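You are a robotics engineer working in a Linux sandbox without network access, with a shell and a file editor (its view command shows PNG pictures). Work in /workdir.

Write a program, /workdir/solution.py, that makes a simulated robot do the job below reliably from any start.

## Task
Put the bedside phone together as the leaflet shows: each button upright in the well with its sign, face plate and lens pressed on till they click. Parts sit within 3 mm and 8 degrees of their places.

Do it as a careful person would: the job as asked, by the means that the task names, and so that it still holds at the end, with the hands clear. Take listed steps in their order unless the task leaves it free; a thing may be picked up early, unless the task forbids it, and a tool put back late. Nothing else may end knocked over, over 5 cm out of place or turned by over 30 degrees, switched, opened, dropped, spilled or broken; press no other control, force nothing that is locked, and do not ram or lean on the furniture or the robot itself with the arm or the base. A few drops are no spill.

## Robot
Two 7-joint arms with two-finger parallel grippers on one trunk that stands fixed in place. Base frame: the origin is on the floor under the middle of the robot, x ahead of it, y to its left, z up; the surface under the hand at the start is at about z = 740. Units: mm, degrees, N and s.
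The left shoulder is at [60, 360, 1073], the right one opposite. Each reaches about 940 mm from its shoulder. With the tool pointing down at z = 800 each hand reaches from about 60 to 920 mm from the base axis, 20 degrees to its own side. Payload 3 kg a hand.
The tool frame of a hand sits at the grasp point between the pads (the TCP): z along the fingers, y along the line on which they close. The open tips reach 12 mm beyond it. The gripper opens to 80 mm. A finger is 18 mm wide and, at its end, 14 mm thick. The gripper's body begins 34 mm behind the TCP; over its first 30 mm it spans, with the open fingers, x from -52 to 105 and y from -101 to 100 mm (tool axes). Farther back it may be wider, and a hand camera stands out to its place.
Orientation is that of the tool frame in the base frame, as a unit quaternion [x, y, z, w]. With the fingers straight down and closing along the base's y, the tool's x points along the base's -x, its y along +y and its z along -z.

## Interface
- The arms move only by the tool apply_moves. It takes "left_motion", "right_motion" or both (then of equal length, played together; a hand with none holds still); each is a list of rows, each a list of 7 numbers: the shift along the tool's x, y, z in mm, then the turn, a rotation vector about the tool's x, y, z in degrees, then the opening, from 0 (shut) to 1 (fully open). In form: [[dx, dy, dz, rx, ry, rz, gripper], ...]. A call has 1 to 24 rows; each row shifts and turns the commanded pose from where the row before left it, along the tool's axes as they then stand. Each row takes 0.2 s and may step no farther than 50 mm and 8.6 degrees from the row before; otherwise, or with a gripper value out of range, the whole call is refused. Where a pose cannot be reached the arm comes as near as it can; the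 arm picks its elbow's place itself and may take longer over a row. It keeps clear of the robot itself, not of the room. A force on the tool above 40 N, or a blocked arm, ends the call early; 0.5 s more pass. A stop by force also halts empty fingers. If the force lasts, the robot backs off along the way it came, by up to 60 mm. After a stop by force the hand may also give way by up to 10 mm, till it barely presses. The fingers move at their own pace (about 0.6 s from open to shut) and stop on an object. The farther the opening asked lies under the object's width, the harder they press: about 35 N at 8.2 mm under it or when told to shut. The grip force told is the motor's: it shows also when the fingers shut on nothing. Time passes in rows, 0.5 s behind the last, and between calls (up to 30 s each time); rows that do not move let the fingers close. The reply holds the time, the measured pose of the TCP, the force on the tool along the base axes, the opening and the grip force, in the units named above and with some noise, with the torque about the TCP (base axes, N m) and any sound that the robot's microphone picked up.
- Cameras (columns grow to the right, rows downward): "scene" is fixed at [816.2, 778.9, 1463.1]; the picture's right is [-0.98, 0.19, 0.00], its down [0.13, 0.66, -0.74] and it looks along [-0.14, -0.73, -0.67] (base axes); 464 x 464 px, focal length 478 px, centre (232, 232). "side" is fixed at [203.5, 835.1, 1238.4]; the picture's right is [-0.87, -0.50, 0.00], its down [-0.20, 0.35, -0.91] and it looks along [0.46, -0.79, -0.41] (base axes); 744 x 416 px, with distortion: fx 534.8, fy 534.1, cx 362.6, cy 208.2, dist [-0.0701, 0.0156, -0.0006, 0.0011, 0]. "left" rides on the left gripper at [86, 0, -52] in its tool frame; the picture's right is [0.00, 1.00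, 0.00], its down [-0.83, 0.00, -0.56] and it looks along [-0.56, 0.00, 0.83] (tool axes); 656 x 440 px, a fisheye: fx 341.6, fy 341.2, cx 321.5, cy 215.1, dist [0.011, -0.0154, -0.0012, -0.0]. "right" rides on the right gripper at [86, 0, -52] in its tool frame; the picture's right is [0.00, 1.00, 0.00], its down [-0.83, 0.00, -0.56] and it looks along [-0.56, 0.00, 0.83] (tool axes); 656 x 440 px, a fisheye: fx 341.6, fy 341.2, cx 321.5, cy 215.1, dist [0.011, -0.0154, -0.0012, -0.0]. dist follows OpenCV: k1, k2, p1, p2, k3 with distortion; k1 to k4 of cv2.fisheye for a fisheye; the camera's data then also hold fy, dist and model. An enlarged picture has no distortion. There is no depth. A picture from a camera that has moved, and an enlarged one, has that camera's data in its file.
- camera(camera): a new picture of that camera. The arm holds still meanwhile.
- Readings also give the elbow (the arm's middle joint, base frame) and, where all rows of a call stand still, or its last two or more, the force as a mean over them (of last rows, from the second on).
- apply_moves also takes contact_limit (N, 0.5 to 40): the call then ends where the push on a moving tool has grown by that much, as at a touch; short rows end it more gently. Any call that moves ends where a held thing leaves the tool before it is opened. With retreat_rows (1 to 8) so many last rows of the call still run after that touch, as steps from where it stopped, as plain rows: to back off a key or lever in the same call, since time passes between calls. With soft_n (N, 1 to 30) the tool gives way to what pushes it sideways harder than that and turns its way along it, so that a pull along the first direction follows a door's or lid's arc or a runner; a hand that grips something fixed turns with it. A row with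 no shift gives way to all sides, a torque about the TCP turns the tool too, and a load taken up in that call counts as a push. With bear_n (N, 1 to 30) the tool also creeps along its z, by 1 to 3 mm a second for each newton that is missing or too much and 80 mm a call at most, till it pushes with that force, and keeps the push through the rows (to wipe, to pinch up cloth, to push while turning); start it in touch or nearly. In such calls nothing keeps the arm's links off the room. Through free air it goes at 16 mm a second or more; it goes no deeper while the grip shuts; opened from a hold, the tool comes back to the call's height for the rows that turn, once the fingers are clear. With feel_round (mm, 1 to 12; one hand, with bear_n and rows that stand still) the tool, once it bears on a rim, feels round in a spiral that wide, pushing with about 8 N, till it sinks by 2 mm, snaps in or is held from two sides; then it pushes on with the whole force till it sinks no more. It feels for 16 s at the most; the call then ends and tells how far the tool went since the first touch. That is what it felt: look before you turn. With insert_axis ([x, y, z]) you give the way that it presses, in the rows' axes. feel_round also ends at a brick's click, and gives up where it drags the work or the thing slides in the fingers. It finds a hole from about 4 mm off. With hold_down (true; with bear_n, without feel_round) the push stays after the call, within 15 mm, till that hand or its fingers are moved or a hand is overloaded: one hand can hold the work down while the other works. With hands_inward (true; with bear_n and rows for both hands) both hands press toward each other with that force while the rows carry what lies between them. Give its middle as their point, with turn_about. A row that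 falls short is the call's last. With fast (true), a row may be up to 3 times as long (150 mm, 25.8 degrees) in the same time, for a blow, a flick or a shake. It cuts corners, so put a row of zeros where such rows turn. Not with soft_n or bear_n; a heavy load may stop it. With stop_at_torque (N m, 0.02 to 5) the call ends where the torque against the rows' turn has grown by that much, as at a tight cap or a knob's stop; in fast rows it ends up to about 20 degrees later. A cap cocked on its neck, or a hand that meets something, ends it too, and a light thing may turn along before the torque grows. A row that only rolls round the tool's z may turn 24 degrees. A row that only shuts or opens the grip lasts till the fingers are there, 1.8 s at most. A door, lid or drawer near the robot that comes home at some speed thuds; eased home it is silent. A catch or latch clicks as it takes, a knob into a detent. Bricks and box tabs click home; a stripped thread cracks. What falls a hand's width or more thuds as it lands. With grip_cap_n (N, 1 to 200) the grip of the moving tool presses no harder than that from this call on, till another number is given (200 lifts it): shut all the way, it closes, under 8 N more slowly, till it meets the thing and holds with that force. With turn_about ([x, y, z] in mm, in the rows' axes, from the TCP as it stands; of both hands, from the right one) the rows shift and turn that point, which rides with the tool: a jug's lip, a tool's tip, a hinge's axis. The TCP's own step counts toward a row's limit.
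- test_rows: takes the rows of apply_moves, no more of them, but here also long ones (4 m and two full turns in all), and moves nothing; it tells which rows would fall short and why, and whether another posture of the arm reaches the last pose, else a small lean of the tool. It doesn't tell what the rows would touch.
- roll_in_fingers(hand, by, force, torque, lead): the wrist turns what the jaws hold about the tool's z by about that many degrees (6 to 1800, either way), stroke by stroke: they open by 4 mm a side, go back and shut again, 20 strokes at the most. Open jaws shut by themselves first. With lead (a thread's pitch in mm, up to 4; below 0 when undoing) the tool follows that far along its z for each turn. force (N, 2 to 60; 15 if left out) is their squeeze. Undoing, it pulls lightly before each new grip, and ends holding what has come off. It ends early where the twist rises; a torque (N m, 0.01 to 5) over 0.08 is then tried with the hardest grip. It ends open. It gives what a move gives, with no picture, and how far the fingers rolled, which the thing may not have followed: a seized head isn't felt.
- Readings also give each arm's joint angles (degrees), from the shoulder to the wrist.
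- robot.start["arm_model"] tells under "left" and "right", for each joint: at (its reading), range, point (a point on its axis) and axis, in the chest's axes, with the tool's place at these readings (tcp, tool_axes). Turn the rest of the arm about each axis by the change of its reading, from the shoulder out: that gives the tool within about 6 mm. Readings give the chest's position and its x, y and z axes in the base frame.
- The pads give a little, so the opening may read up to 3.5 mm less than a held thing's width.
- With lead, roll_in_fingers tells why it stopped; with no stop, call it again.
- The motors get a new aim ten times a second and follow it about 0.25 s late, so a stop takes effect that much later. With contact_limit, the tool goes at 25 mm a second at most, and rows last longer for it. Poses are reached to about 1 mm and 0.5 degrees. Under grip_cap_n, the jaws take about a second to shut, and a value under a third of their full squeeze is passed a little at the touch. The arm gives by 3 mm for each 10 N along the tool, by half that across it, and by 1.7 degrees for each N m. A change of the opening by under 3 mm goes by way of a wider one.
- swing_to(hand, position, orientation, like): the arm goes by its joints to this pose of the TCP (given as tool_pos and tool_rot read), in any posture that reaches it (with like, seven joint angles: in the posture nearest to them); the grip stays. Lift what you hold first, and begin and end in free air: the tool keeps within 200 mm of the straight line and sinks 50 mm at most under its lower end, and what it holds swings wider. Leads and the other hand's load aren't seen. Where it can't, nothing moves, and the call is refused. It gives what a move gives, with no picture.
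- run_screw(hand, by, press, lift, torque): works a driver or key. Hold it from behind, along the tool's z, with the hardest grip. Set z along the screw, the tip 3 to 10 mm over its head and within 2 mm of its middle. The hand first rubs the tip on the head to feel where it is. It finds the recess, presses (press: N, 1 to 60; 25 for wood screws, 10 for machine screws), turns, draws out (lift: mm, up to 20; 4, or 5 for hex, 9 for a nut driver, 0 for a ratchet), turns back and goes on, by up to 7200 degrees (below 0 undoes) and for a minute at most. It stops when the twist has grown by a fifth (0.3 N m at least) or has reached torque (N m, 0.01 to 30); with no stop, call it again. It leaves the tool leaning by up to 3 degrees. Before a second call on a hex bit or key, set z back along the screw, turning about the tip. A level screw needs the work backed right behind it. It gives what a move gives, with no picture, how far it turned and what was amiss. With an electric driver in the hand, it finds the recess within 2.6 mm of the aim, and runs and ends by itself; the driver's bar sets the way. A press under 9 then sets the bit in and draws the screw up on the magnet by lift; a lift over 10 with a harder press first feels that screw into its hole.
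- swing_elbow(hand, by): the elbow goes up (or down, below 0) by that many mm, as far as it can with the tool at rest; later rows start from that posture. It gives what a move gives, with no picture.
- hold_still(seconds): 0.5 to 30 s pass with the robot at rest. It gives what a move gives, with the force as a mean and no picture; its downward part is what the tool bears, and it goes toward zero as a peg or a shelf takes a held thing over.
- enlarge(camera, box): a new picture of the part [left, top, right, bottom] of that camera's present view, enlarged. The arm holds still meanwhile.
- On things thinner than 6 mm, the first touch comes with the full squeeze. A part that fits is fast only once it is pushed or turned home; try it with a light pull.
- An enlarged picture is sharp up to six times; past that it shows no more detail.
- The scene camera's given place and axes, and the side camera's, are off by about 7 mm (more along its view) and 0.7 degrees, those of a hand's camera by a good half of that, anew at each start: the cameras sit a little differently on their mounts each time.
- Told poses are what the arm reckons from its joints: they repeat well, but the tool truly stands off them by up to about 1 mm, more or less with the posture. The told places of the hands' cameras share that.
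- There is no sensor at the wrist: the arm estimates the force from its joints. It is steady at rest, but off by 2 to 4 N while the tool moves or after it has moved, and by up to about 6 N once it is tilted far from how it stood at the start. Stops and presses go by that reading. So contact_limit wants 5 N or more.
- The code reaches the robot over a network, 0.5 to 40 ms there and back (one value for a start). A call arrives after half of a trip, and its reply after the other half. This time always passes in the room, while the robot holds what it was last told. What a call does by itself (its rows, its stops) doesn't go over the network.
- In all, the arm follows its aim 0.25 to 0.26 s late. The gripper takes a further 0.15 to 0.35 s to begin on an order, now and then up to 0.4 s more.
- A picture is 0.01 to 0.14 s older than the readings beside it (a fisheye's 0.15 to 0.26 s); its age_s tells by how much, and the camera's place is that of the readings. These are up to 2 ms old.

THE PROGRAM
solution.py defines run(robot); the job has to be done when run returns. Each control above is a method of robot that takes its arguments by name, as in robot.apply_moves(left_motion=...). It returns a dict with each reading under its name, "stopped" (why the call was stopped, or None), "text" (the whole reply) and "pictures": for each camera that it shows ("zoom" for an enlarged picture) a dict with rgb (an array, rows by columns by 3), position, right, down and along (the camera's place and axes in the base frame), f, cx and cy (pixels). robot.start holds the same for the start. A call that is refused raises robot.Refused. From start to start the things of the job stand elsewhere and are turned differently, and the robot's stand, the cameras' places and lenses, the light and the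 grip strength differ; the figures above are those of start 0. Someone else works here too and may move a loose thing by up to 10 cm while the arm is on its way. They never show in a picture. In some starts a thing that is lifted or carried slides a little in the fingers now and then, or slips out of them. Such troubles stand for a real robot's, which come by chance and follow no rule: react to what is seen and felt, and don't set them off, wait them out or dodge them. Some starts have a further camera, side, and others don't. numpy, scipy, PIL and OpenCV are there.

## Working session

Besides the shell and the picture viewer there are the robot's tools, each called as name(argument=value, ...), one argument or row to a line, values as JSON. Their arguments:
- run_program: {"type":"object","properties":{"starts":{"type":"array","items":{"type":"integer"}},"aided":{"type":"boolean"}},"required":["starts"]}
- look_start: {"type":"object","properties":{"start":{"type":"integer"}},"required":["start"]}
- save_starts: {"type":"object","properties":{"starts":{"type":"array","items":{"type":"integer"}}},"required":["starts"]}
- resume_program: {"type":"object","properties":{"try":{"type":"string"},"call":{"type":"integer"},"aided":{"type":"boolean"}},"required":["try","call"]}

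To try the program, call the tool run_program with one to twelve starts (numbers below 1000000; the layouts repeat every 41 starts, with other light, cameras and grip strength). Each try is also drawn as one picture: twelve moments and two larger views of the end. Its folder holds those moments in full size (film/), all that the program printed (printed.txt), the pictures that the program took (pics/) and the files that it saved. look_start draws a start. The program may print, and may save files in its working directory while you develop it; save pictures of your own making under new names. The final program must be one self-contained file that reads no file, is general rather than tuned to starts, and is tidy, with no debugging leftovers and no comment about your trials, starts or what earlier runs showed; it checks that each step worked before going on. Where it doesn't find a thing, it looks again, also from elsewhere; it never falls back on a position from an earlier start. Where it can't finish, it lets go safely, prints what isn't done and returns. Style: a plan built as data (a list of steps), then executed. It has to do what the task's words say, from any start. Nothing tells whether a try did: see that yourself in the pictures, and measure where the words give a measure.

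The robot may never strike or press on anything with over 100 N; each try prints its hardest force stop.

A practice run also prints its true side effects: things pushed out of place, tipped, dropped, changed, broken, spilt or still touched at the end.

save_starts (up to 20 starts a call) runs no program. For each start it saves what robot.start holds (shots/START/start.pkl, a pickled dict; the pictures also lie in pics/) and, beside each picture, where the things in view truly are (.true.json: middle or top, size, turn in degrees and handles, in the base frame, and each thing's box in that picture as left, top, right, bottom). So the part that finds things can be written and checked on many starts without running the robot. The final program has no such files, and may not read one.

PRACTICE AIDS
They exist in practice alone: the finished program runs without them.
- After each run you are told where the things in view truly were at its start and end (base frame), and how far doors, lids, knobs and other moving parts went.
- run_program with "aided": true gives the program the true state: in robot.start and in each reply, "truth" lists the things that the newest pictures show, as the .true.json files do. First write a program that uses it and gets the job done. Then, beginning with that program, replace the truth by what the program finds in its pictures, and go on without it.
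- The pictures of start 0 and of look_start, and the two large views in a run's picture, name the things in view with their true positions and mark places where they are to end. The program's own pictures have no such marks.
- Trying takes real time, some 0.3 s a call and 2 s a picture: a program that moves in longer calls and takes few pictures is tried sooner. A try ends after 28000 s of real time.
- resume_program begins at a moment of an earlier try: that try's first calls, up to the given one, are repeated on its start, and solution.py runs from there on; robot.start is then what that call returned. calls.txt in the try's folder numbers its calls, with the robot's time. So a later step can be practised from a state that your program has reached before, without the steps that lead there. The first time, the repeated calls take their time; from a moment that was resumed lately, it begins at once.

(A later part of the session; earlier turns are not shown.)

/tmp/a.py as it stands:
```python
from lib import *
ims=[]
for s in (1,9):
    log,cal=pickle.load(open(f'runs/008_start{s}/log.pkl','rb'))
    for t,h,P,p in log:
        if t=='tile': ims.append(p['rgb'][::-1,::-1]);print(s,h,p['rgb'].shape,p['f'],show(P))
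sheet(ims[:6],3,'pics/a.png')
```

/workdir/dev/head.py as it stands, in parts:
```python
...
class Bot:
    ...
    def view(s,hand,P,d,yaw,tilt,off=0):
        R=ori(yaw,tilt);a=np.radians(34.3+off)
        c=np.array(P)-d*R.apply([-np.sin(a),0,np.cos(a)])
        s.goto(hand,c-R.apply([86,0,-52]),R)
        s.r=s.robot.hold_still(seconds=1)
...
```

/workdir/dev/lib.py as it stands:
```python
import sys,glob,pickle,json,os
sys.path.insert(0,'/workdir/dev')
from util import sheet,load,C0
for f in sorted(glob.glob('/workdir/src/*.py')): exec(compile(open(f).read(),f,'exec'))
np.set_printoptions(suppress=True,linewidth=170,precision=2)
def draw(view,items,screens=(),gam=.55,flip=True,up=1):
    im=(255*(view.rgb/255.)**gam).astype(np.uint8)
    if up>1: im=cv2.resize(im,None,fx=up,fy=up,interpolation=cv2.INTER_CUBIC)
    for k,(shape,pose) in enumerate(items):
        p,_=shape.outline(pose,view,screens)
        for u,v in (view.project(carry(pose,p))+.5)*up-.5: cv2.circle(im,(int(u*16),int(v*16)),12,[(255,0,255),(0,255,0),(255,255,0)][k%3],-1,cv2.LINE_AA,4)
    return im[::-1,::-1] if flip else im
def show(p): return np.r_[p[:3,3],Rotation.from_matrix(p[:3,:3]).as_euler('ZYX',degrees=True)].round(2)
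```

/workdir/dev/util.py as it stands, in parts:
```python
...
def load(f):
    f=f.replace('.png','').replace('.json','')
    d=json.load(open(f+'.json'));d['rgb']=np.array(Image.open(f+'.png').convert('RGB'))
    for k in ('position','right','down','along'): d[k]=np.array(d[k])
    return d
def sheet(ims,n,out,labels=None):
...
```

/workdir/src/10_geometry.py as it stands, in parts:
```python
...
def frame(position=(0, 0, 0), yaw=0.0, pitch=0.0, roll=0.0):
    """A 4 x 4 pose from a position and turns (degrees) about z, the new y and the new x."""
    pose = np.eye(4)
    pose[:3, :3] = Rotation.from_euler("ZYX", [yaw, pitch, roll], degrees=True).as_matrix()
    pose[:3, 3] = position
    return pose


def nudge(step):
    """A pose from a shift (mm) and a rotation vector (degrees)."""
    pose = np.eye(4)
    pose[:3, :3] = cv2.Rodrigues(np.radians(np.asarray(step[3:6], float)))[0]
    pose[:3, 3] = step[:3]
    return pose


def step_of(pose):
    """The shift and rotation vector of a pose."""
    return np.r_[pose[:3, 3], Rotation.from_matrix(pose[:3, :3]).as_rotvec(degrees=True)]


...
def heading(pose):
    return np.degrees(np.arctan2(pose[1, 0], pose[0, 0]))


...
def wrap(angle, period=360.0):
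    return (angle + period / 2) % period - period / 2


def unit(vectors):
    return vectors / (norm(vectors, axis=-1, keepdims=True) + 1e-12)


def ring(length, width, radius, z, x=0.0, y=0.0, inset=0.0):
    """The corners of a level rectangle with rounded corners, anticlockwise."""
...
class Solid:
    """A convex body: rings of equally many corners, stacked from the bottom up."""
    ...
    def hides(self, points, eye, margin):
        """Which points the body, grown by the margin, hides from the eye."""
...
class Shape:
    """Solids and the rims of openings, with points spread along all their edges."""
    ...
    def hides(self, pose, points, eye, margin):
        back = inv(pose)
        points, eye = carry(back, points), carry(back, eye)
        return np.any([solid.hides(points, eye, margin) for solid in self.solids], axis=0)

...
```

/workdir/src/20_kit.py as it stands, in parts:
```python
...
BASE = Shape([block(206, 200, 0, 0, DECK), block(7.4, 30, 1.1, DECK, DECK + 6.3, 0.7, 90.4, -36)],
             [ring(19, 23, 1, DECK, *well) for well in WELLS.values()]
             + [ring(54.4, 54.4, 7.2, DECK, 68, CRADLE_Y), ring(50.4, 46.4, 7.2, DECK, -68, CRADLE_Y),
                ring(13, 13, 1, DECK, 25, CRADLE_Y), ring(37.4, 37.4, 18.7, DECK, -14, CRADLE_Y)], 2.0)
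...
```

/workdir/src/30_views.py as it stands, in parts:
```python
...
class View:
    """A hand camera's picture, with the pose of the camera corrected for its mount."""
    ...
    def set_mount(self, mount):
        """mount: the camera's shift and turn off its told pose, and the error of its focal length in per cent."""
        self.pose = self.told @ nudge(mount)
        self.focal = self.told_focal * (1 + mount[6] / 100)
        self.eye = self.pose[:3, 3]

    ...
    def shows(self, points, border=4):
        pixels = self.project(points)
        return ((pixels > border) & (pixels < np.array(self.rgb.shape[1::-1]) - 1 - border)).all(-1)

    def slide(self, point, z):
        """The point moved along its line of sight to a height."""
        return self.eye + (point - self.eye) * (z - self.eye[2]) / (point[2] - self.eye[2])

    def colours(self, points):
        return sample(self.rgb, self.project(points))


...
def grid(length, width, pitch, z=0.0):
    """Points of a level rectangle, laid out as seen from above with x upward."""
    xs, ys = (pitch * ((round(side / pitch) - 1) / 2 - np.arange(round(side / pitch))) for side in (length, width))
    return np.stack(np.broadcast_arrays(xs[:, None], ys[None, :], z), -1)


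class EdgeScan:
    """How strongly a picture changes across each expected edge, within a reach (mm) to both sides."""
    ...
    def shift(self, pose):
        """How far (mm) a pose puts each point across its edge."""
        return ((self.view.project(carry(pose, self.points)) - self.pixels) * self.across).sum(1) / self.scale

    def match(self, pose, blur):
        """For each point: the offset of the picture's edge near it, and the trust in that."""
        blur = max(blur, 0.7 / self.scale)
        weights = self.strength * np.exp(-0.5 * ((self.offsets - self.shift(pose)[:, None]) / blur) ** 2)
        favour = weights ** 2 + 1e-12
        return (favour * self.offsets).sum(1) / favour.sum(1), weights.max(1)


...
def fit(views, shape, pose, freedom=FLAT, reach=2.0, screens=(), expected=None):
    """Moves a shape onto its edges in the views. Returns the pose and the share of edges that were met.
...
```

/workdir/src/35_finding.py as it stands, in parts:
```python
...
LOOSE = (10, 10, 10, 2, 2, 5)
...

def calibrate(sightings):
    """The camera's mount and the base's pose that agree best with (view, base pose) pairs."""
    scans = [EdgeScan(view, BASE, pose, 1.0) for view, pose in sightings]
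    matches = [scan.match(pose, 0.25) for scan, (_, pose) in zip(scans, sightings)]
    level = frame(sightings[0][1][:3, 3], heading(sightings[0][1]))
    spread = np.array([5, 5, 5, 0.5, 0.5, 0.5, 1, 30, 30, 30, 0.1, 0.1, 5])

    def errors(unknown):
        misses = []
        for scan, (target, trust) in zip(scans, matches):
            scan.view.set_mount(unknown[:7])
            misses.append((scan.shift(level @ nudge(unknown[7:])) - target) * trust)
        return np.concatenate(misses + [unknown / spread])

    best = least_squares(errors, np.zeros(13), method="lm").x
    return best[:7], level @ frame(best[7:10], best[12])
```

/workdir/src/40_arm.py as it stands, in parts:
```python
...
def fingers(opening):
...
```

View /workdir/pics/a.png

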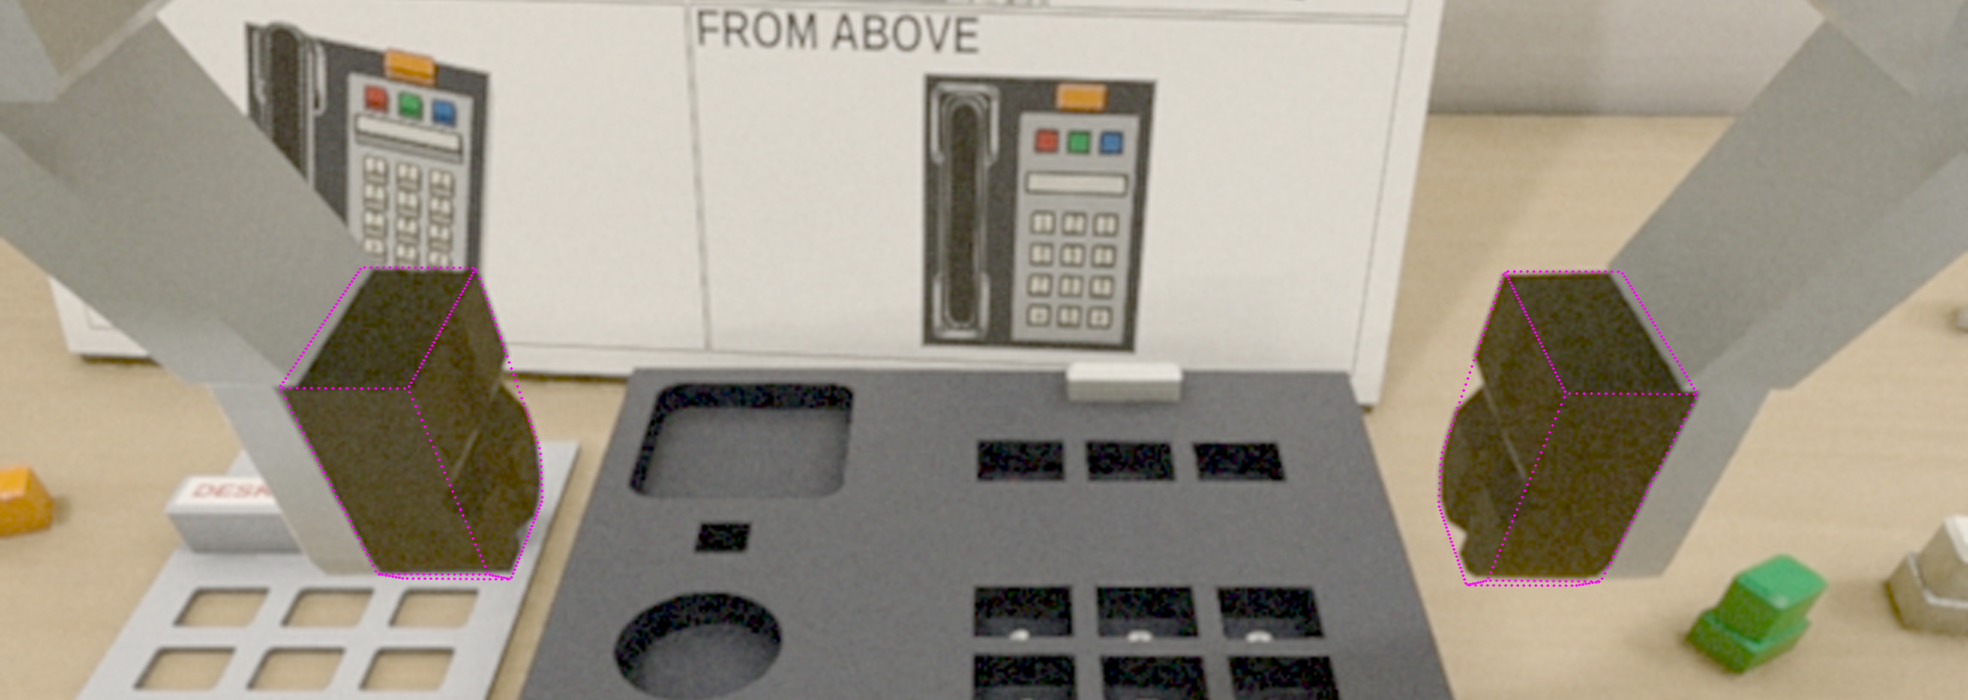

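View /workdir/start0/pics/000_side.png

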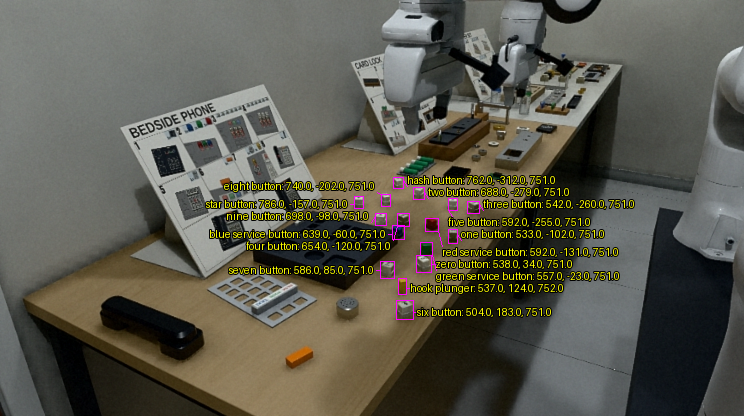

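```bash
cd /workdir && cp /tmp/a.py dev/a.py && python dev/a.py
```

```text
1 left (656, 656, 3) 563.9 [ 491.4    68.9  1080.6    -0.02   14.93   -0.12]
1 left (656, 656, 3) 563.0 [ 709.7   400.8  1080.9    -0.13   14.82   -0.13]
1 left (656, 656, 3) 566.9 [ 490.    398.6  1080.7     0.02   15.17    0.12]
1 right (656, 656, 3) 564.1 [ 491.4    71.1  1081.2    -0.02   15.06   -0.12]
1 right (656, 656, 3) 564.1 [ 709.6  -251.4  1081.4    -0.13   15.06   -0.13]
1 right (656, 656, 3) 563.2 [ 490.3  -248.7  1080.6    -0.02   15.06   -0.12]
9 left (656, 656, 3) 580.4 [ 641.1   120.7  1080.8    -0.05   15.06   -0.35]
9 left (656, 656, 3) 576.5 [ 793.9   441.3  1095.      0.12    4.7     0.12]
9 left (656, 656, 3) 575.4 [ 642.1   450.5  1080.9    -0.03   14.7    -0.23]
9 right (656, 656, 3) 567.6 [ 614.9    95.8  1084.7    -0.03   10.67   -0.35]
9 right (656, 656, 3) 580.1 [ 775.2  -219.9  1096.9    -0.35    2.75   -0.12]
9 right (656, 656, 3) 574.5 [ 640.1  -199.6  1079.2     0.24   15.06    0.03]
```

View /workdir/pics/a.png

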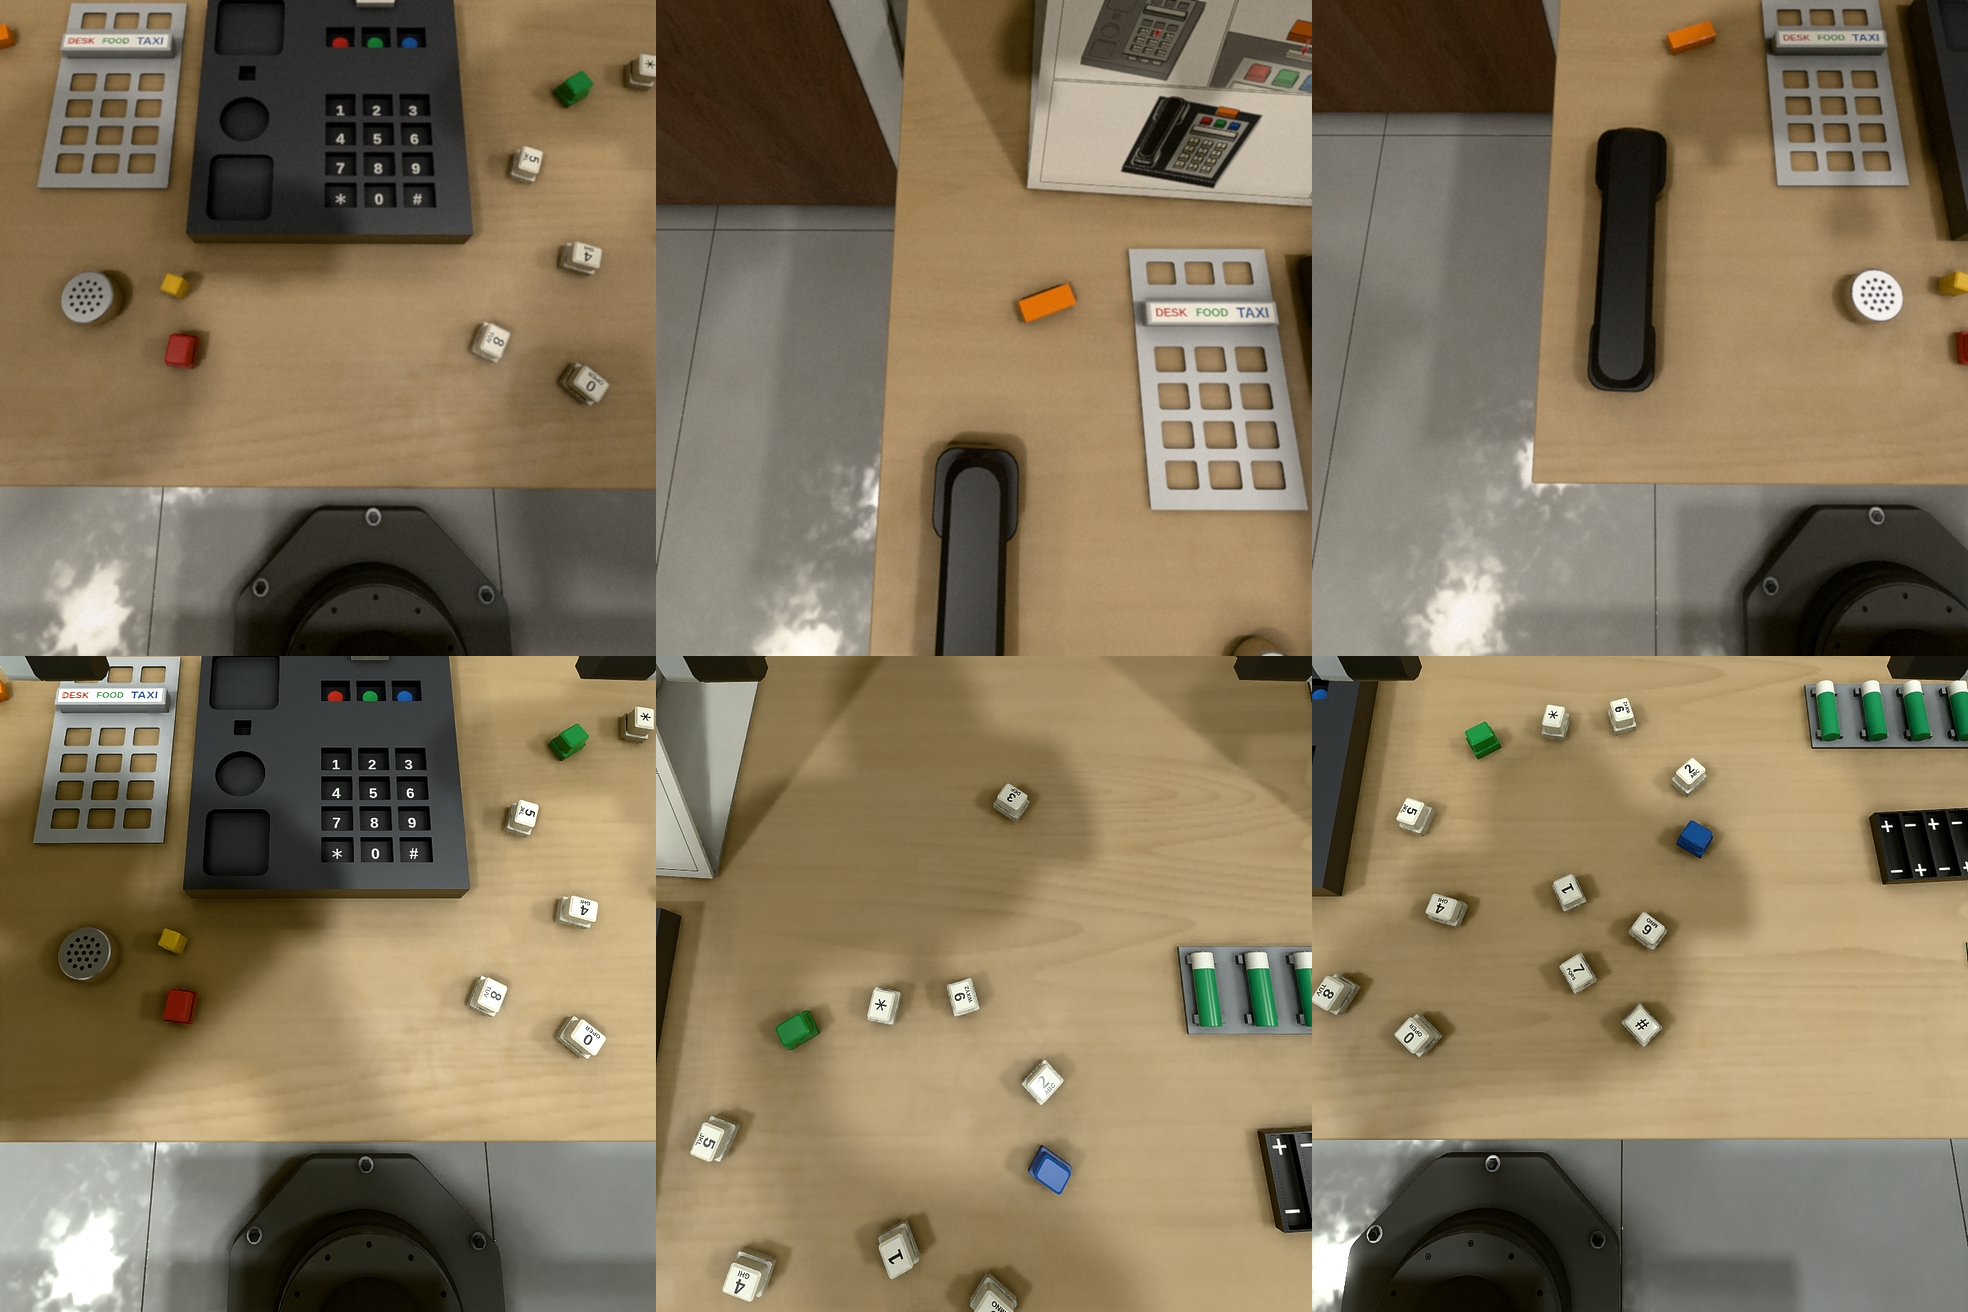

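```bash
cd /workdir && python - <<'E'
import re
s=open('src/35_finding.py').read()
i=s.index('def calibrate')
s=s[:i]+'''def calibrate(sightings, landmarks=()):
    """The camera's mount and the base's pose that agree best with what the camera saw.

    sightings: (view, fitted pose of the base); landmarks: (view, shape, fitted pose, known pose).
    """
    seen = [(view, BASE, pose, None) for view, pose in sightings] + list(landmarks)
    scans = [EdgeScan(view, shape, pose, 1.0) for view, shape, pose, _ in seen]
    matches = [(*scan.match(pose, 0.25), known) for scan, (_, _, pose, known) in zip(scans, seen)]
    level = frame(sightings[0][1][:3, 3], heading(sightings[0][1]))
    spread = np.array([5, 5, 5, 0.5, 0.5, 0.5, 1, 30, 30, 30, 0.1, 0.1, 5])

    def errors(unknown):
        misses = []
        for scan, (target, trust, known) in zip(scans, matches):
            scan.view.set_mount(unknown[:7])
            misses.append((scan.shift(level @ nudge(unknown[7:]) if known is None else known) - target) * trust)
        return np.concatenate(misses + [unknown / spread])

    best = least_squares(errors, np.zeros(13), method="lm").x
    return best[:7], level @ frame(best[7:10], best[12])


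'''
open('src/35_finding.py','w').write(s)
E
cat > dev/m4.py <<'E'
from lib import *
def tips(op,hw=8.75,top=5.8,ch=-9.4,bot=-12.2,bw=5.6,th=9.0,tt=8.6):
    return Shape([Solid(*(ring(2*w,t,0,z,0,s*(op+t)/2) for w,z,t in((bw,bot,th),(hw,ch,th),(hw,top,tt)))) for s in(-1,1)],spacing=.5)
out={}
for s in (1,5,9,12,19):
    log,cal=pickle.load(open(f'runs/008_start{s}/log.pkl','rb'))
    for t,h,P,p in log:
        if t!='fingers': continue
        m,b=cal[h]
        S=[View(x[3],m) for x in log if x[0]=='cal' and x[1]==h];S=[(v,fit([v],BASE,b,LOOSE,1.5)[0]) for v in S]
        v=View(p,m);sh=tips(80,ch=-9.1)
        f,q=fit([v],sh,P,(5,5,5,1,0,1),3.0)
        m2,b2=calibrate(S,[(v,sh,f,P)])
        v.set_mount(m2);f2,q2=fit([v],sh,P,(5,5,5,1,0,1),1.0)
        tz=[x for x in log if x[0]=='touch' and x[1]==h][0][2][2,3]
        print(s,h,round(q,2),m2,show(b2)[:4],'touch',round(tz-42.2,1),'resid',step_of(inv(P)@f2))
        cal[h]=(m2,b2)
    pickle.dump((log,cal),open(f'runs/008_start{s}/log2.pkl','wb'))
E
python dev/m4.py
```

```text
1 left 0.43 [-0.96 -1.61  2.33 -0.08  0.23 -0.63 -0.15] [624.67  69.3  739.14   0.45] touch 739.5 resid [ 0.51 -0.37 -0.32 -0.12  0.    0.2 ]
1 right 0.54 [ 4.04  3.79  3.57  0.02  0.    0.4  -0.13] [624.76  70.74 740.48  -0.31] touch 740.0 resid [-0.14  0.48  0.09  0.07  0.   -0.4 ]
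5 left 0.52 [-0.1   4.61 -1.95 -0.01 -0.15 -0.2   0.09] [775.41  19.99 739.03   0.37] touch 739.6 resid [ 1.54 -0.35 -0.79 -0.12  0.    0.24]
5 right 0.52 [-0.44  2.17 -1.86  0.06 -0.2  -0.4   0.02] [774.64  20.37 739.89   0.27] touch 739.7 resid [-0.37  0.02  0.24 -0.06  0.    0.25]
9 left 0.45 [ 1.16 -1.56 -7.77  0.02 -0.22 -0.23  0.42] [774.84 120.56 739.94  -0.11] touch 740.5 resid [ 0.33  0.29 -0.32 -0.    0.   -0.31]
9 right 0.54 [ 2.5   3.36 -4.68  0.16  0.17  0.12  0.21] [773.51 120.26 740.37  -0.17] touch 739.9 resid [-1.08  0.04  0.32  0.05  0.   -0.17]
12 left 0.45 [ 2.94 -1.67  5.29  0.15  0.03  0.54 -0.21] [674.75 -29.05 739.2   -0.64] touch 739.6 resid [ 0.47  0.28 -0.38  0.29  0.   -0.51]
12 right 0.43 [ 0.64 -2.91  0.67  0.18  0.35 -0.08  0.02] [675.37 -30.6  740.03   0.09] touch 740.1 resid [-0.37 -0.37  0.19 -0.13  0.    0.18]
19 left 0.34 [-2.12 -2.7   6.68  0.34  0.17  0.36 -0.15] [724.59  20.28 738.9    0.16] touch 739.7 resid [-0.6  -0.59 -0.73  0.65 -0.    1.42]
19 right 0.47 [ 1.83 -0.83  3.53 -0.23  0.09 -0.23  0.07] [725.74  18.78 739.69  -0.2 ] touch 739.6 resid [-0.57 -0.16  0.37 -0.12  0.    0.06]
```

```bash
cd /workdir && cat > dev/d1.py <<'E'
from lib import *
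RUNS=[f'runs/007_start{s}/log.pkl' for s in (2,10,14,15)]+[f'runs/008_start{s}/log2.pkl' for s in (1,5,9,12,19)]
ims=[]
for r in RUNS:
    log,cal=pickle.load(open(r,'rb'))
    T=[x for x in log if x[0]=='tile'];print(r,len(T))
    for k in (0,-1):
        t,h,P,p=T[k]
        rgb=cv2.GaussianBlur(p['rgb'].astype(np.float32),(0,0),1.5);L=np.log(rgb+8)
        a=L[...,2]-L[...,0];b=L[...,0]-L[...,1]
        ims+=[cv2.resize(x[::-1,::-1].astype(np.float32),(328,328),interpolation=cv2.INTER_AREA) for x in (p['rgb'],200+a*170)]
sheet(ims,6,'pics/a.png')
E
python dev/d1.py
```

```text
runs/007_start2/log.pkl 6
runs/007_start10/log.pkl 6
runs/007_start14/log.pkl 6
runs/007_start15/log.pkl 6
runs/008_start1/log2.pkl 6
runs/008_start5/log2.pkl 6
runs/008_start9/log2.pkl 6
runs/008_start12/log2.pkl 6
runs/008_start19/log2.pkl 6
```

View /workdir/pics/a.png

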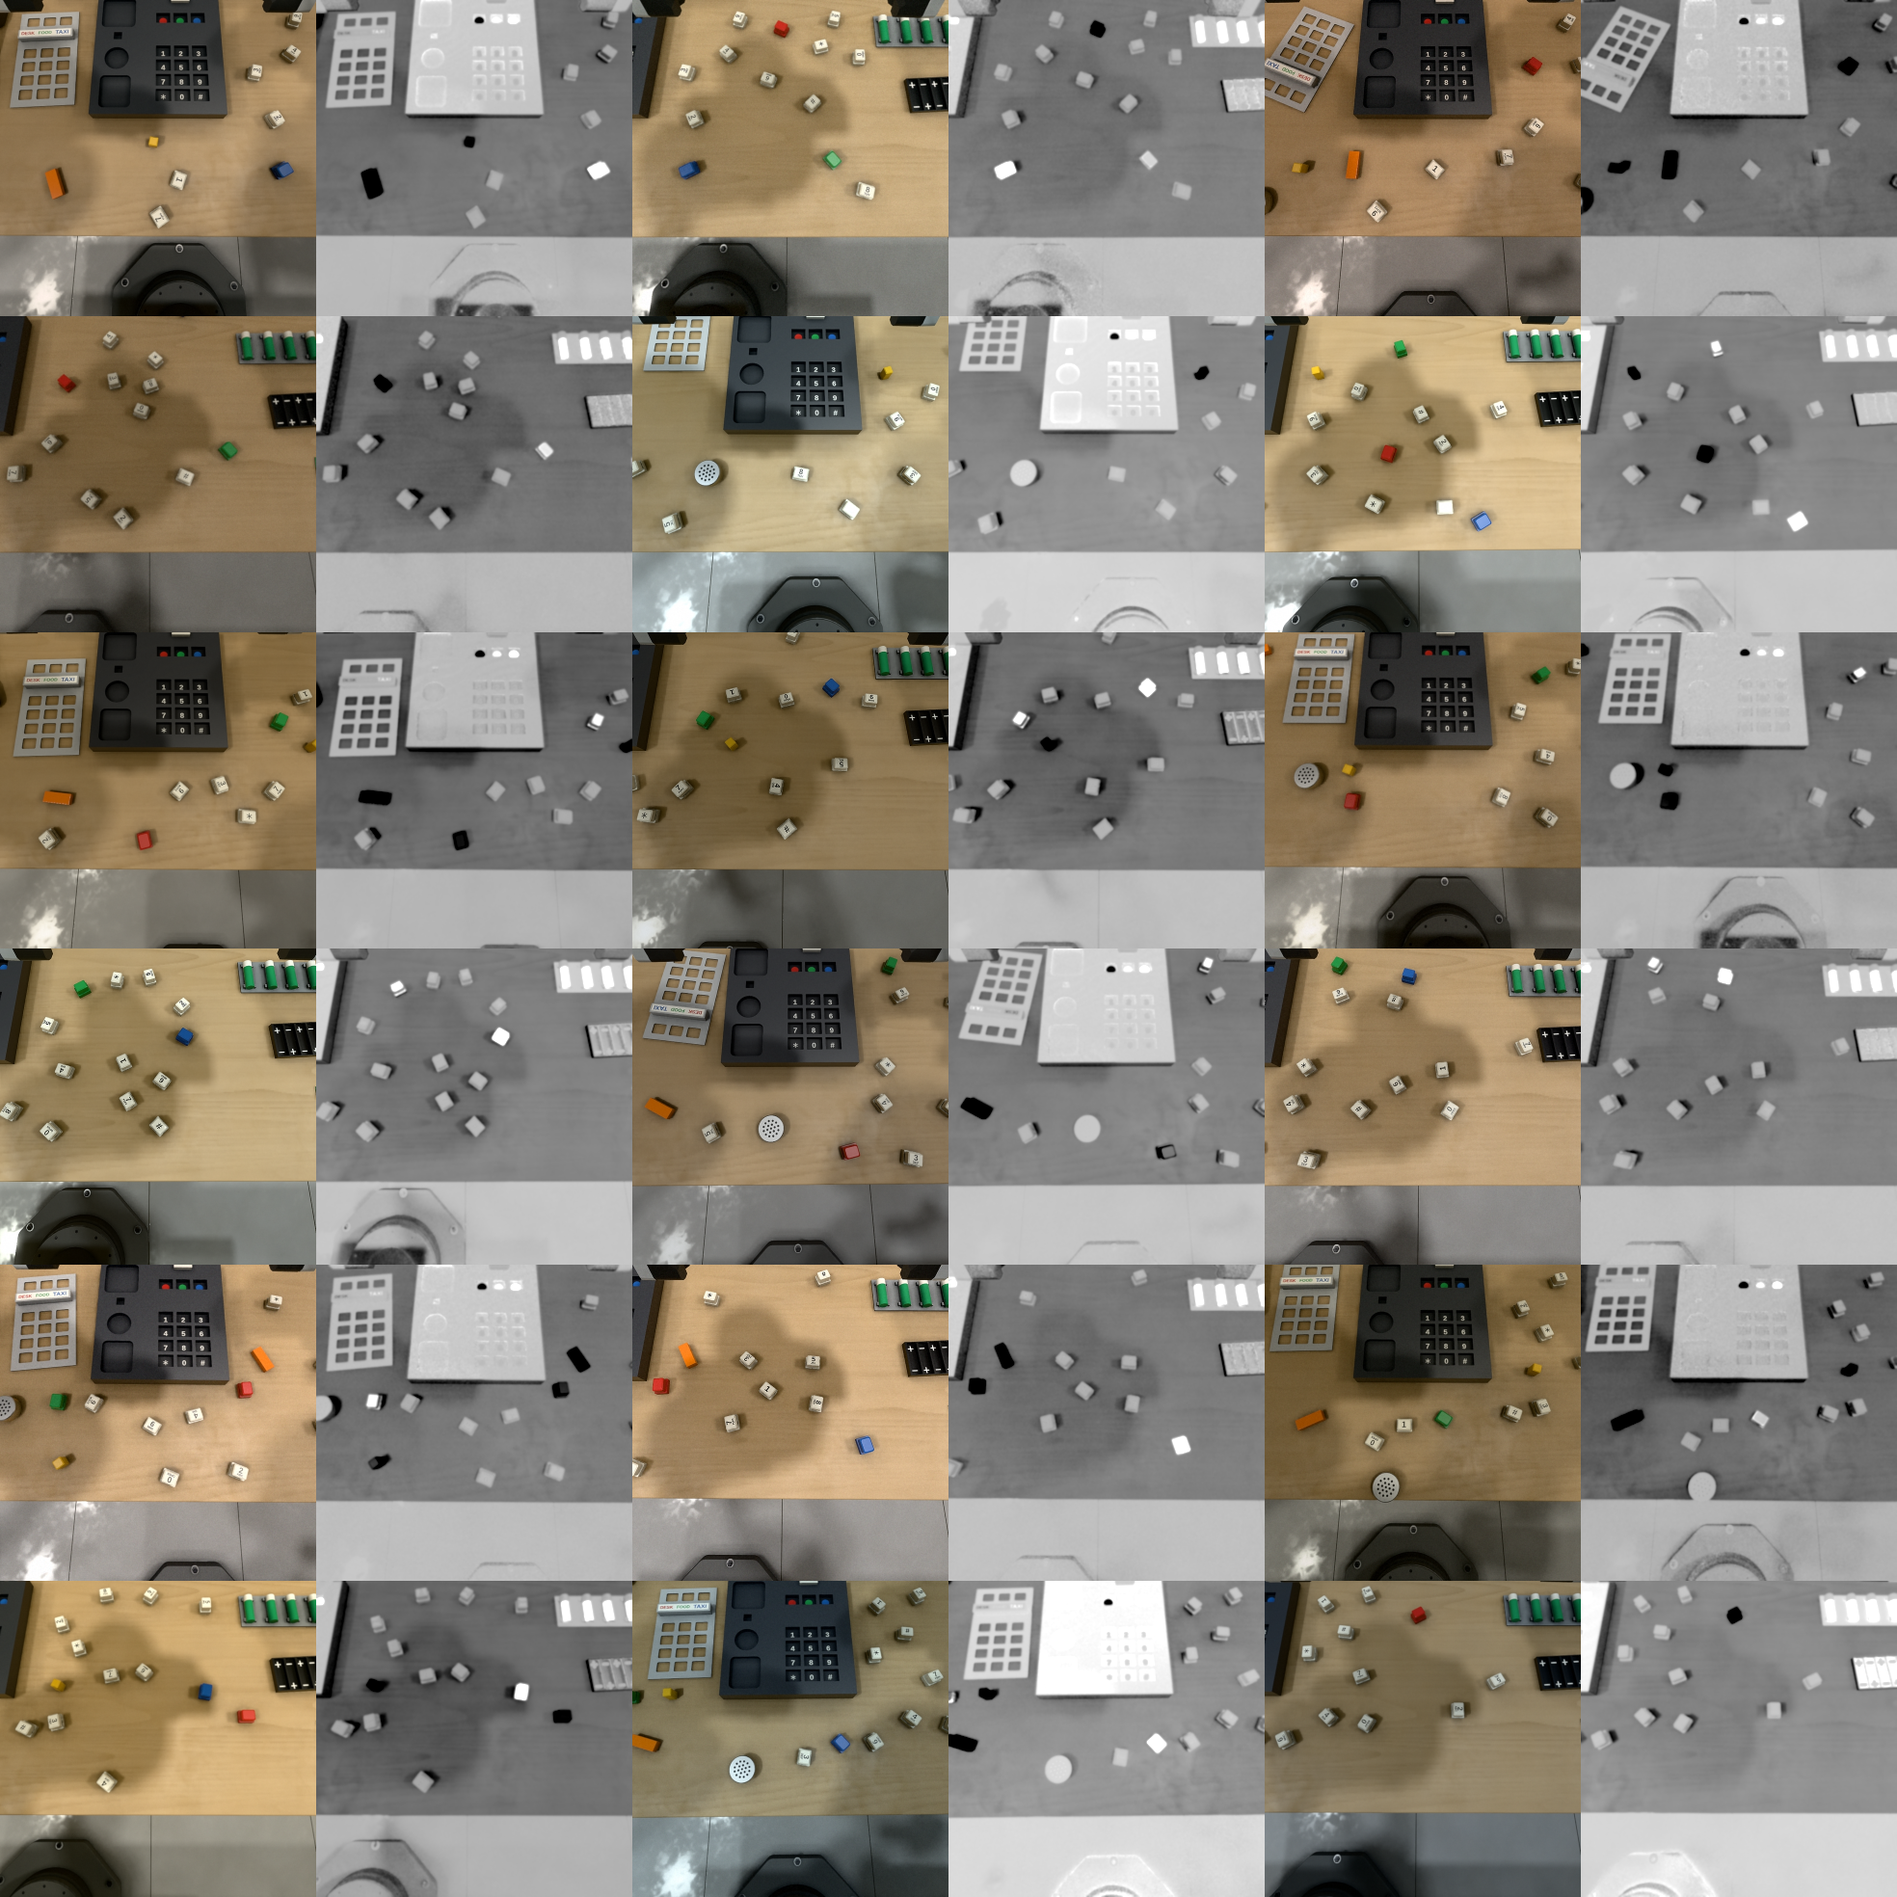

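```bash
cd /workdir && cat >> dev/lib.py <<'E'
NAMES=dict(zip('one two three four five six seven eight nine star zero hash'.split(),'123456789*0#'))
def truth(s):
    T={}
    for f in glob.glob(f'/workdir/shots/{s}/**/*.true.json',recursive=True):
        j=json.load(open(f));j=j if isinstance(j,list) else j['things']
        for t in j:
            w=t['name'].split()[0];T[NAMES.get(w,w)]=t
    return T
E
cat > dev/a.py <<'E'
from lib import *
T=truth(0);print(T['1'])
log=pickle.load(open('runs/006_start0/log.pkl','rb'))
print([(p.get('tag'),p['rgb'].shape[:2],round(p['f'])) for p in log if 'rgb' in p])
log=pickle.load(open('runs/004_start0/log.pkl','rb'))
print([(type(p),p.keys() if isinstance(p,dict) else len(p)) for p in log[27:28]])
E
python dev/a.py
```

```text
{'name': 'one button', 'centre': [533.0, -102.0, 751.0], 'size': [22.0, 18.0, 22.0], 'yaw': -67.0, 'tilt': 0, 'foot_top_z': [740.0, 762.0], 'box': [106, 120, 133, 144]}
[('one', (656, 656), 1767), ('two', (656, 656), 1806), ('three', (656, 656), 1784), ('four', (656, 656), 1788), ('five', (656, 656), 1797), ('seven', (656, 656), 1810), ('eight', (656, 656), 1763), ('nine', (656, 656), 1786), ('star', (656, 656), 1799), ('zero', (656, 656), 1799), ('hash', (656, 656), 1808), ('red service', (656, 656), 1773), ('green service', (656, 656), 1806), ('blue service', (656, 656), 1784)]
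[(<class 'dict'>, dict_keys(['position', 'right', 'down', 'along', 'f', 'cx', 'cy', 'age_s', 'rgb', 'tag', 'hand', 'tool', 'quat', 'truth', 'q']))]
```

```bash
cd /workdir && cat > src/37_spotting.py <<'E'
WOOD = np.array([200.0, 163.0, 112.0])
HUES = {"red": 2, "orange": 27, "yellow": 45, "green": 130, "blue": 218}


def paints_of(colours, vivid=0.42):
    """The name of the paint of each colour in a table."""
    hue, saturation, _ = cv2.split(cv2.cvtColor(colours.astype(np.float32), cv2.COLOR_RGB2HSV))
    nearest = np.abs(wrap(hue[..., None] - list(HUES.values()))).argmin(-1)
    return np.where(saturation > vivid, np.array(list(HUES))[nearest], "grey")


class TableMap:
    """A view laid out as a map: where the table is bare, and which paint covers it elsewhere."""

    PITCH = 1.5

    def __init__(self, view, middle, radius, screens):
        self.points = grid(2 * radius, 2 * radius, self.PITCH, 12) + middle
        coarse = self.points[::2, ::2]
        hidden = np.any([shape.hides(pose, coarse.reshape(-1, 3) - 12 * unit(view.eye - coarse.reshape(-1, 3)), view.eye, margin)
                         for shape, pose, margin in screens], axis=0).reshape(coarse.shape[:2])
        seen = view.shows(self.points) & ~np.kron(hidden, np.ones((2, 2), bool))[:len(self.points), :len(self.points)]
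        logs = np.log(cv2.GaussianBlur(view.colours(self.points), (0, 0), 0.8) + 8)
        warmth = logs[..., 0] - logs[..., 2]
        self.bare = seen & (np.abs(warmth - np.percentile(warmth[seen], 75)) < 0.22)
        for spread in (30, 15):
            weights = self.bare.astype(np.float32)[..., None] + 1e-4 * np.ones(3, np.float32)
            wood = np.where(self.bare[..., None], logs, np.median(logs[self.bare], axis=0))
            change = logs - (cv2.GaussianBlur(wood * weights, (0, 0), spread) / cv2.GaussianBlur(weights, (0, 0), spread))
            red, green, blue = np.moveaxis(change, 2, 0)
            pale, warm = blue - red > 0.15, (red - green > 0.3) | ((red - blue > 0.3) & (red > -0.2))
            self.bare = seen & ~ndimage.binary_dilation(pale | warm, iterations=2)
        covered = pale | warm | ~seen
        self.things = seen & covered & ~ndimage.grey_opening(covered, 47, mode="constant", cval=1)
        self.paints = paints_of(np.exp(change) * WOOD)
        self.paints[pale & np.isin(self.paints, ("orange", "yellow"))] = "grey"
        self.dark = self.things & (self.paints == "grey") & (red < -0.6)
        self.change = change

    def spots(self):
        """(size of its patch, paint, point) for each place where a small part may lie."""
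        patches, _ = ndimage.label(self.things)
        areas = np.bincount(patches.ravel()) * self.PITCH ** 2
        found = []
        for paint in np.unique(self.paints[self.things]):
            depth = ndimage.distance_transform_edt(self.things & (self.paints == paint)) * self.PITCH
            depth = ndimage.gaussian_filter(depth, 1.5)
            while depth.max() > 2.8:
                cell = np.unravel_index(depth.argmax(), depth.shape)
                found.append((areas[patches[cell]], str(paint), self.points[cell], depth.max()))
                depth[norm(self.points - self.points[cell], axis=2) < 21] = 0
        return found
E
cat >> dev/lib.py <<'E'
RUNS=[(s,f'runs/007_start{s}/log.pkl') for s in (2,10,14,15)]+[(s,f'runs/008_start{s}/log2.pkl') for s in (1,5,9,12,19)]
E
cat > dev/d1.py <<'E'
from lib import *
import time
ims=[]
COL=dict(grey=(200,200,200),red=(255,0,0),orange=(255,128,0),yellow=(255,255,0),green=(0,255,0),blue=(0,80,255))
for s,r in RUNS:
    log,cal=pickle.load(open(r,'rb'));T=truth(s);got={}
    for t,h,P,p in [x for x in log if x[0]=='tile']:
        m,b=cal[h];v=View(p,m);mid=v.slide(v.eye+v.pose[:3,2],b[2,3])
        t0=time.time()
        M=TableMap(v,mid,260,[(BASE,b,3),(fingers(80),P,3)]);S=M.spots();dt=time.time()-t0
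        im=np.zeros(M.bare.shape+(3,),np.uint8);im[M.bare]=(70,50,30)
        for k,c in COL.items(): im[M.things&(M.paints==k)]=c
        im[M.dark]=(90,90,140)
        for a,pt,x,d in S:
            if a<2000: cv2.circle(im,(int((M.points[0,0,1]-x[1])/1.5),int((M.points[0,0,0]-x[0])/1.5)),12,(255,0,255),1)
            for k,tt in T.items():
                e=norm(x[:2]-tt['centre'][:2])
                if e<15 and a<2000: got.setdefault(k,[]).append((pt,round(e),round(d,1)))
        ims.append(im[10:-10,10:-10])
    print(s,round(dt,2),'missing',[k for k in T if k not in got],{k:v for k,v in got.items() if len(k)>1},max(e[1] for v in got.values() for e in v))
sheet(ims[:30],6,'pics/a.png');sheet(ims[30:],6,'pics/b.png')
E
python dev/d1.py | sed 's/np.float64//g;s/[(]//g;s/[)]//g'
```

```text
2 0.16 missing [] {'blue': ['blue', 8, 3.3, 'grey', 7, 5.2, 'blue', 8, 3.3, 'grey', 7, 5.5, 'blue', 1, 7.0], 'hook': ['yellow', 2, 5.7, 'yellow', 2, 5.4], 'red': ['red', 1, 7.1, 'red', 2, 8.8], 'green': ['grey', 3, 5.8]} 8
10 0.16 missing [] {'red': ['red', 1, 8.6, 'red', 2, 8.5, 'red', 3, 7.3, 'red', 2, 7.0], 'hook': ['yellow', 5, 5.0, 'yellow', 4, 5.3, 'yellow', 4, 5.1], 'blue': ['blue', 3, 9.1], 'green': ['green', 1, 8.3]} 8
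14 0.16 missing [] {'hook': ['yellow', 7, 4.9, 'yellow', 6, 4.8, 'yellow', 2, 5.7, 'yellow', 5, 6.2], 'green': ['green', 1, 7.1, 'green', 2, 7.0], 'blue': ['grey', 3, 6.2], 'red': ['red', 1, 7.5]} 10
15 0.18 missing [] {'green': ['green', 2, 6.7, 'green', 3, 6.8, 'green', 2, 7.1], 'red': ['red', 2, 6.9, 'red', 2, 7.3], 'blue': ['blue', 1, 8.5, 'blue', 2, 8.8], 'hook': ['yellow', 2, 5.8]} 10
1 0.2 missing [] {'green': ['green', 5, 6.9, 'green', 6, 7.1, 'green', 2, 7.6, 'green', 6, 7.5], 'red': ['red', 2, 8.0, 'red', 0, 8.2], 'hook': ['yellow', 1, 5.9, 'yellow', 2, 6.7], 'blue': ['blue', 0, 8.3]} 7
5 0.19 missing ['hook'] {'red': ['red', 1, 6.7], 'blue': ['blue', 1, 7.8, 'blue', 2, 8.7], 'green': ['green', 2, 7.4, 'green', 4, 7.4]} 5
9 0.19 missing [] {'green': ['green', 3, 7.1, 'grey', 6, 4.8, 'green', 3, 7.1], 'red': ['red', 1, 8.4, 'red', 2, 8.4, 'red', 1, 9.3], 'hook': ['yellow', 2, 2.8, 'yellow', 3, 6.2], 'blue': ['grey', 5, 5.8]} 9
12 0.21 missing [] {'green': ['grey', 0, 4.3, 'grey', 3, 3.9], 'hook': ['yellow', 5, 5.0, 'yellow', 7, 5.4, 'yellow', 4, 5.9], 'blue': ['blue', 1, 7.2], 'red': ['red', 2, 7.7]} 8
19 0.19 missing [] {'blue': ['grey', 5, 6.1, 'grey', 7, 6.0], 'hook': ['yellow', 5, 5.8, 'yellow', 4, 4.6, 'yellow', 3, 5.8], 'green': ['green', 2, 8.8], 'red': ['red', 1, 7.5, 'red', 1, 9.3]} 9
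```

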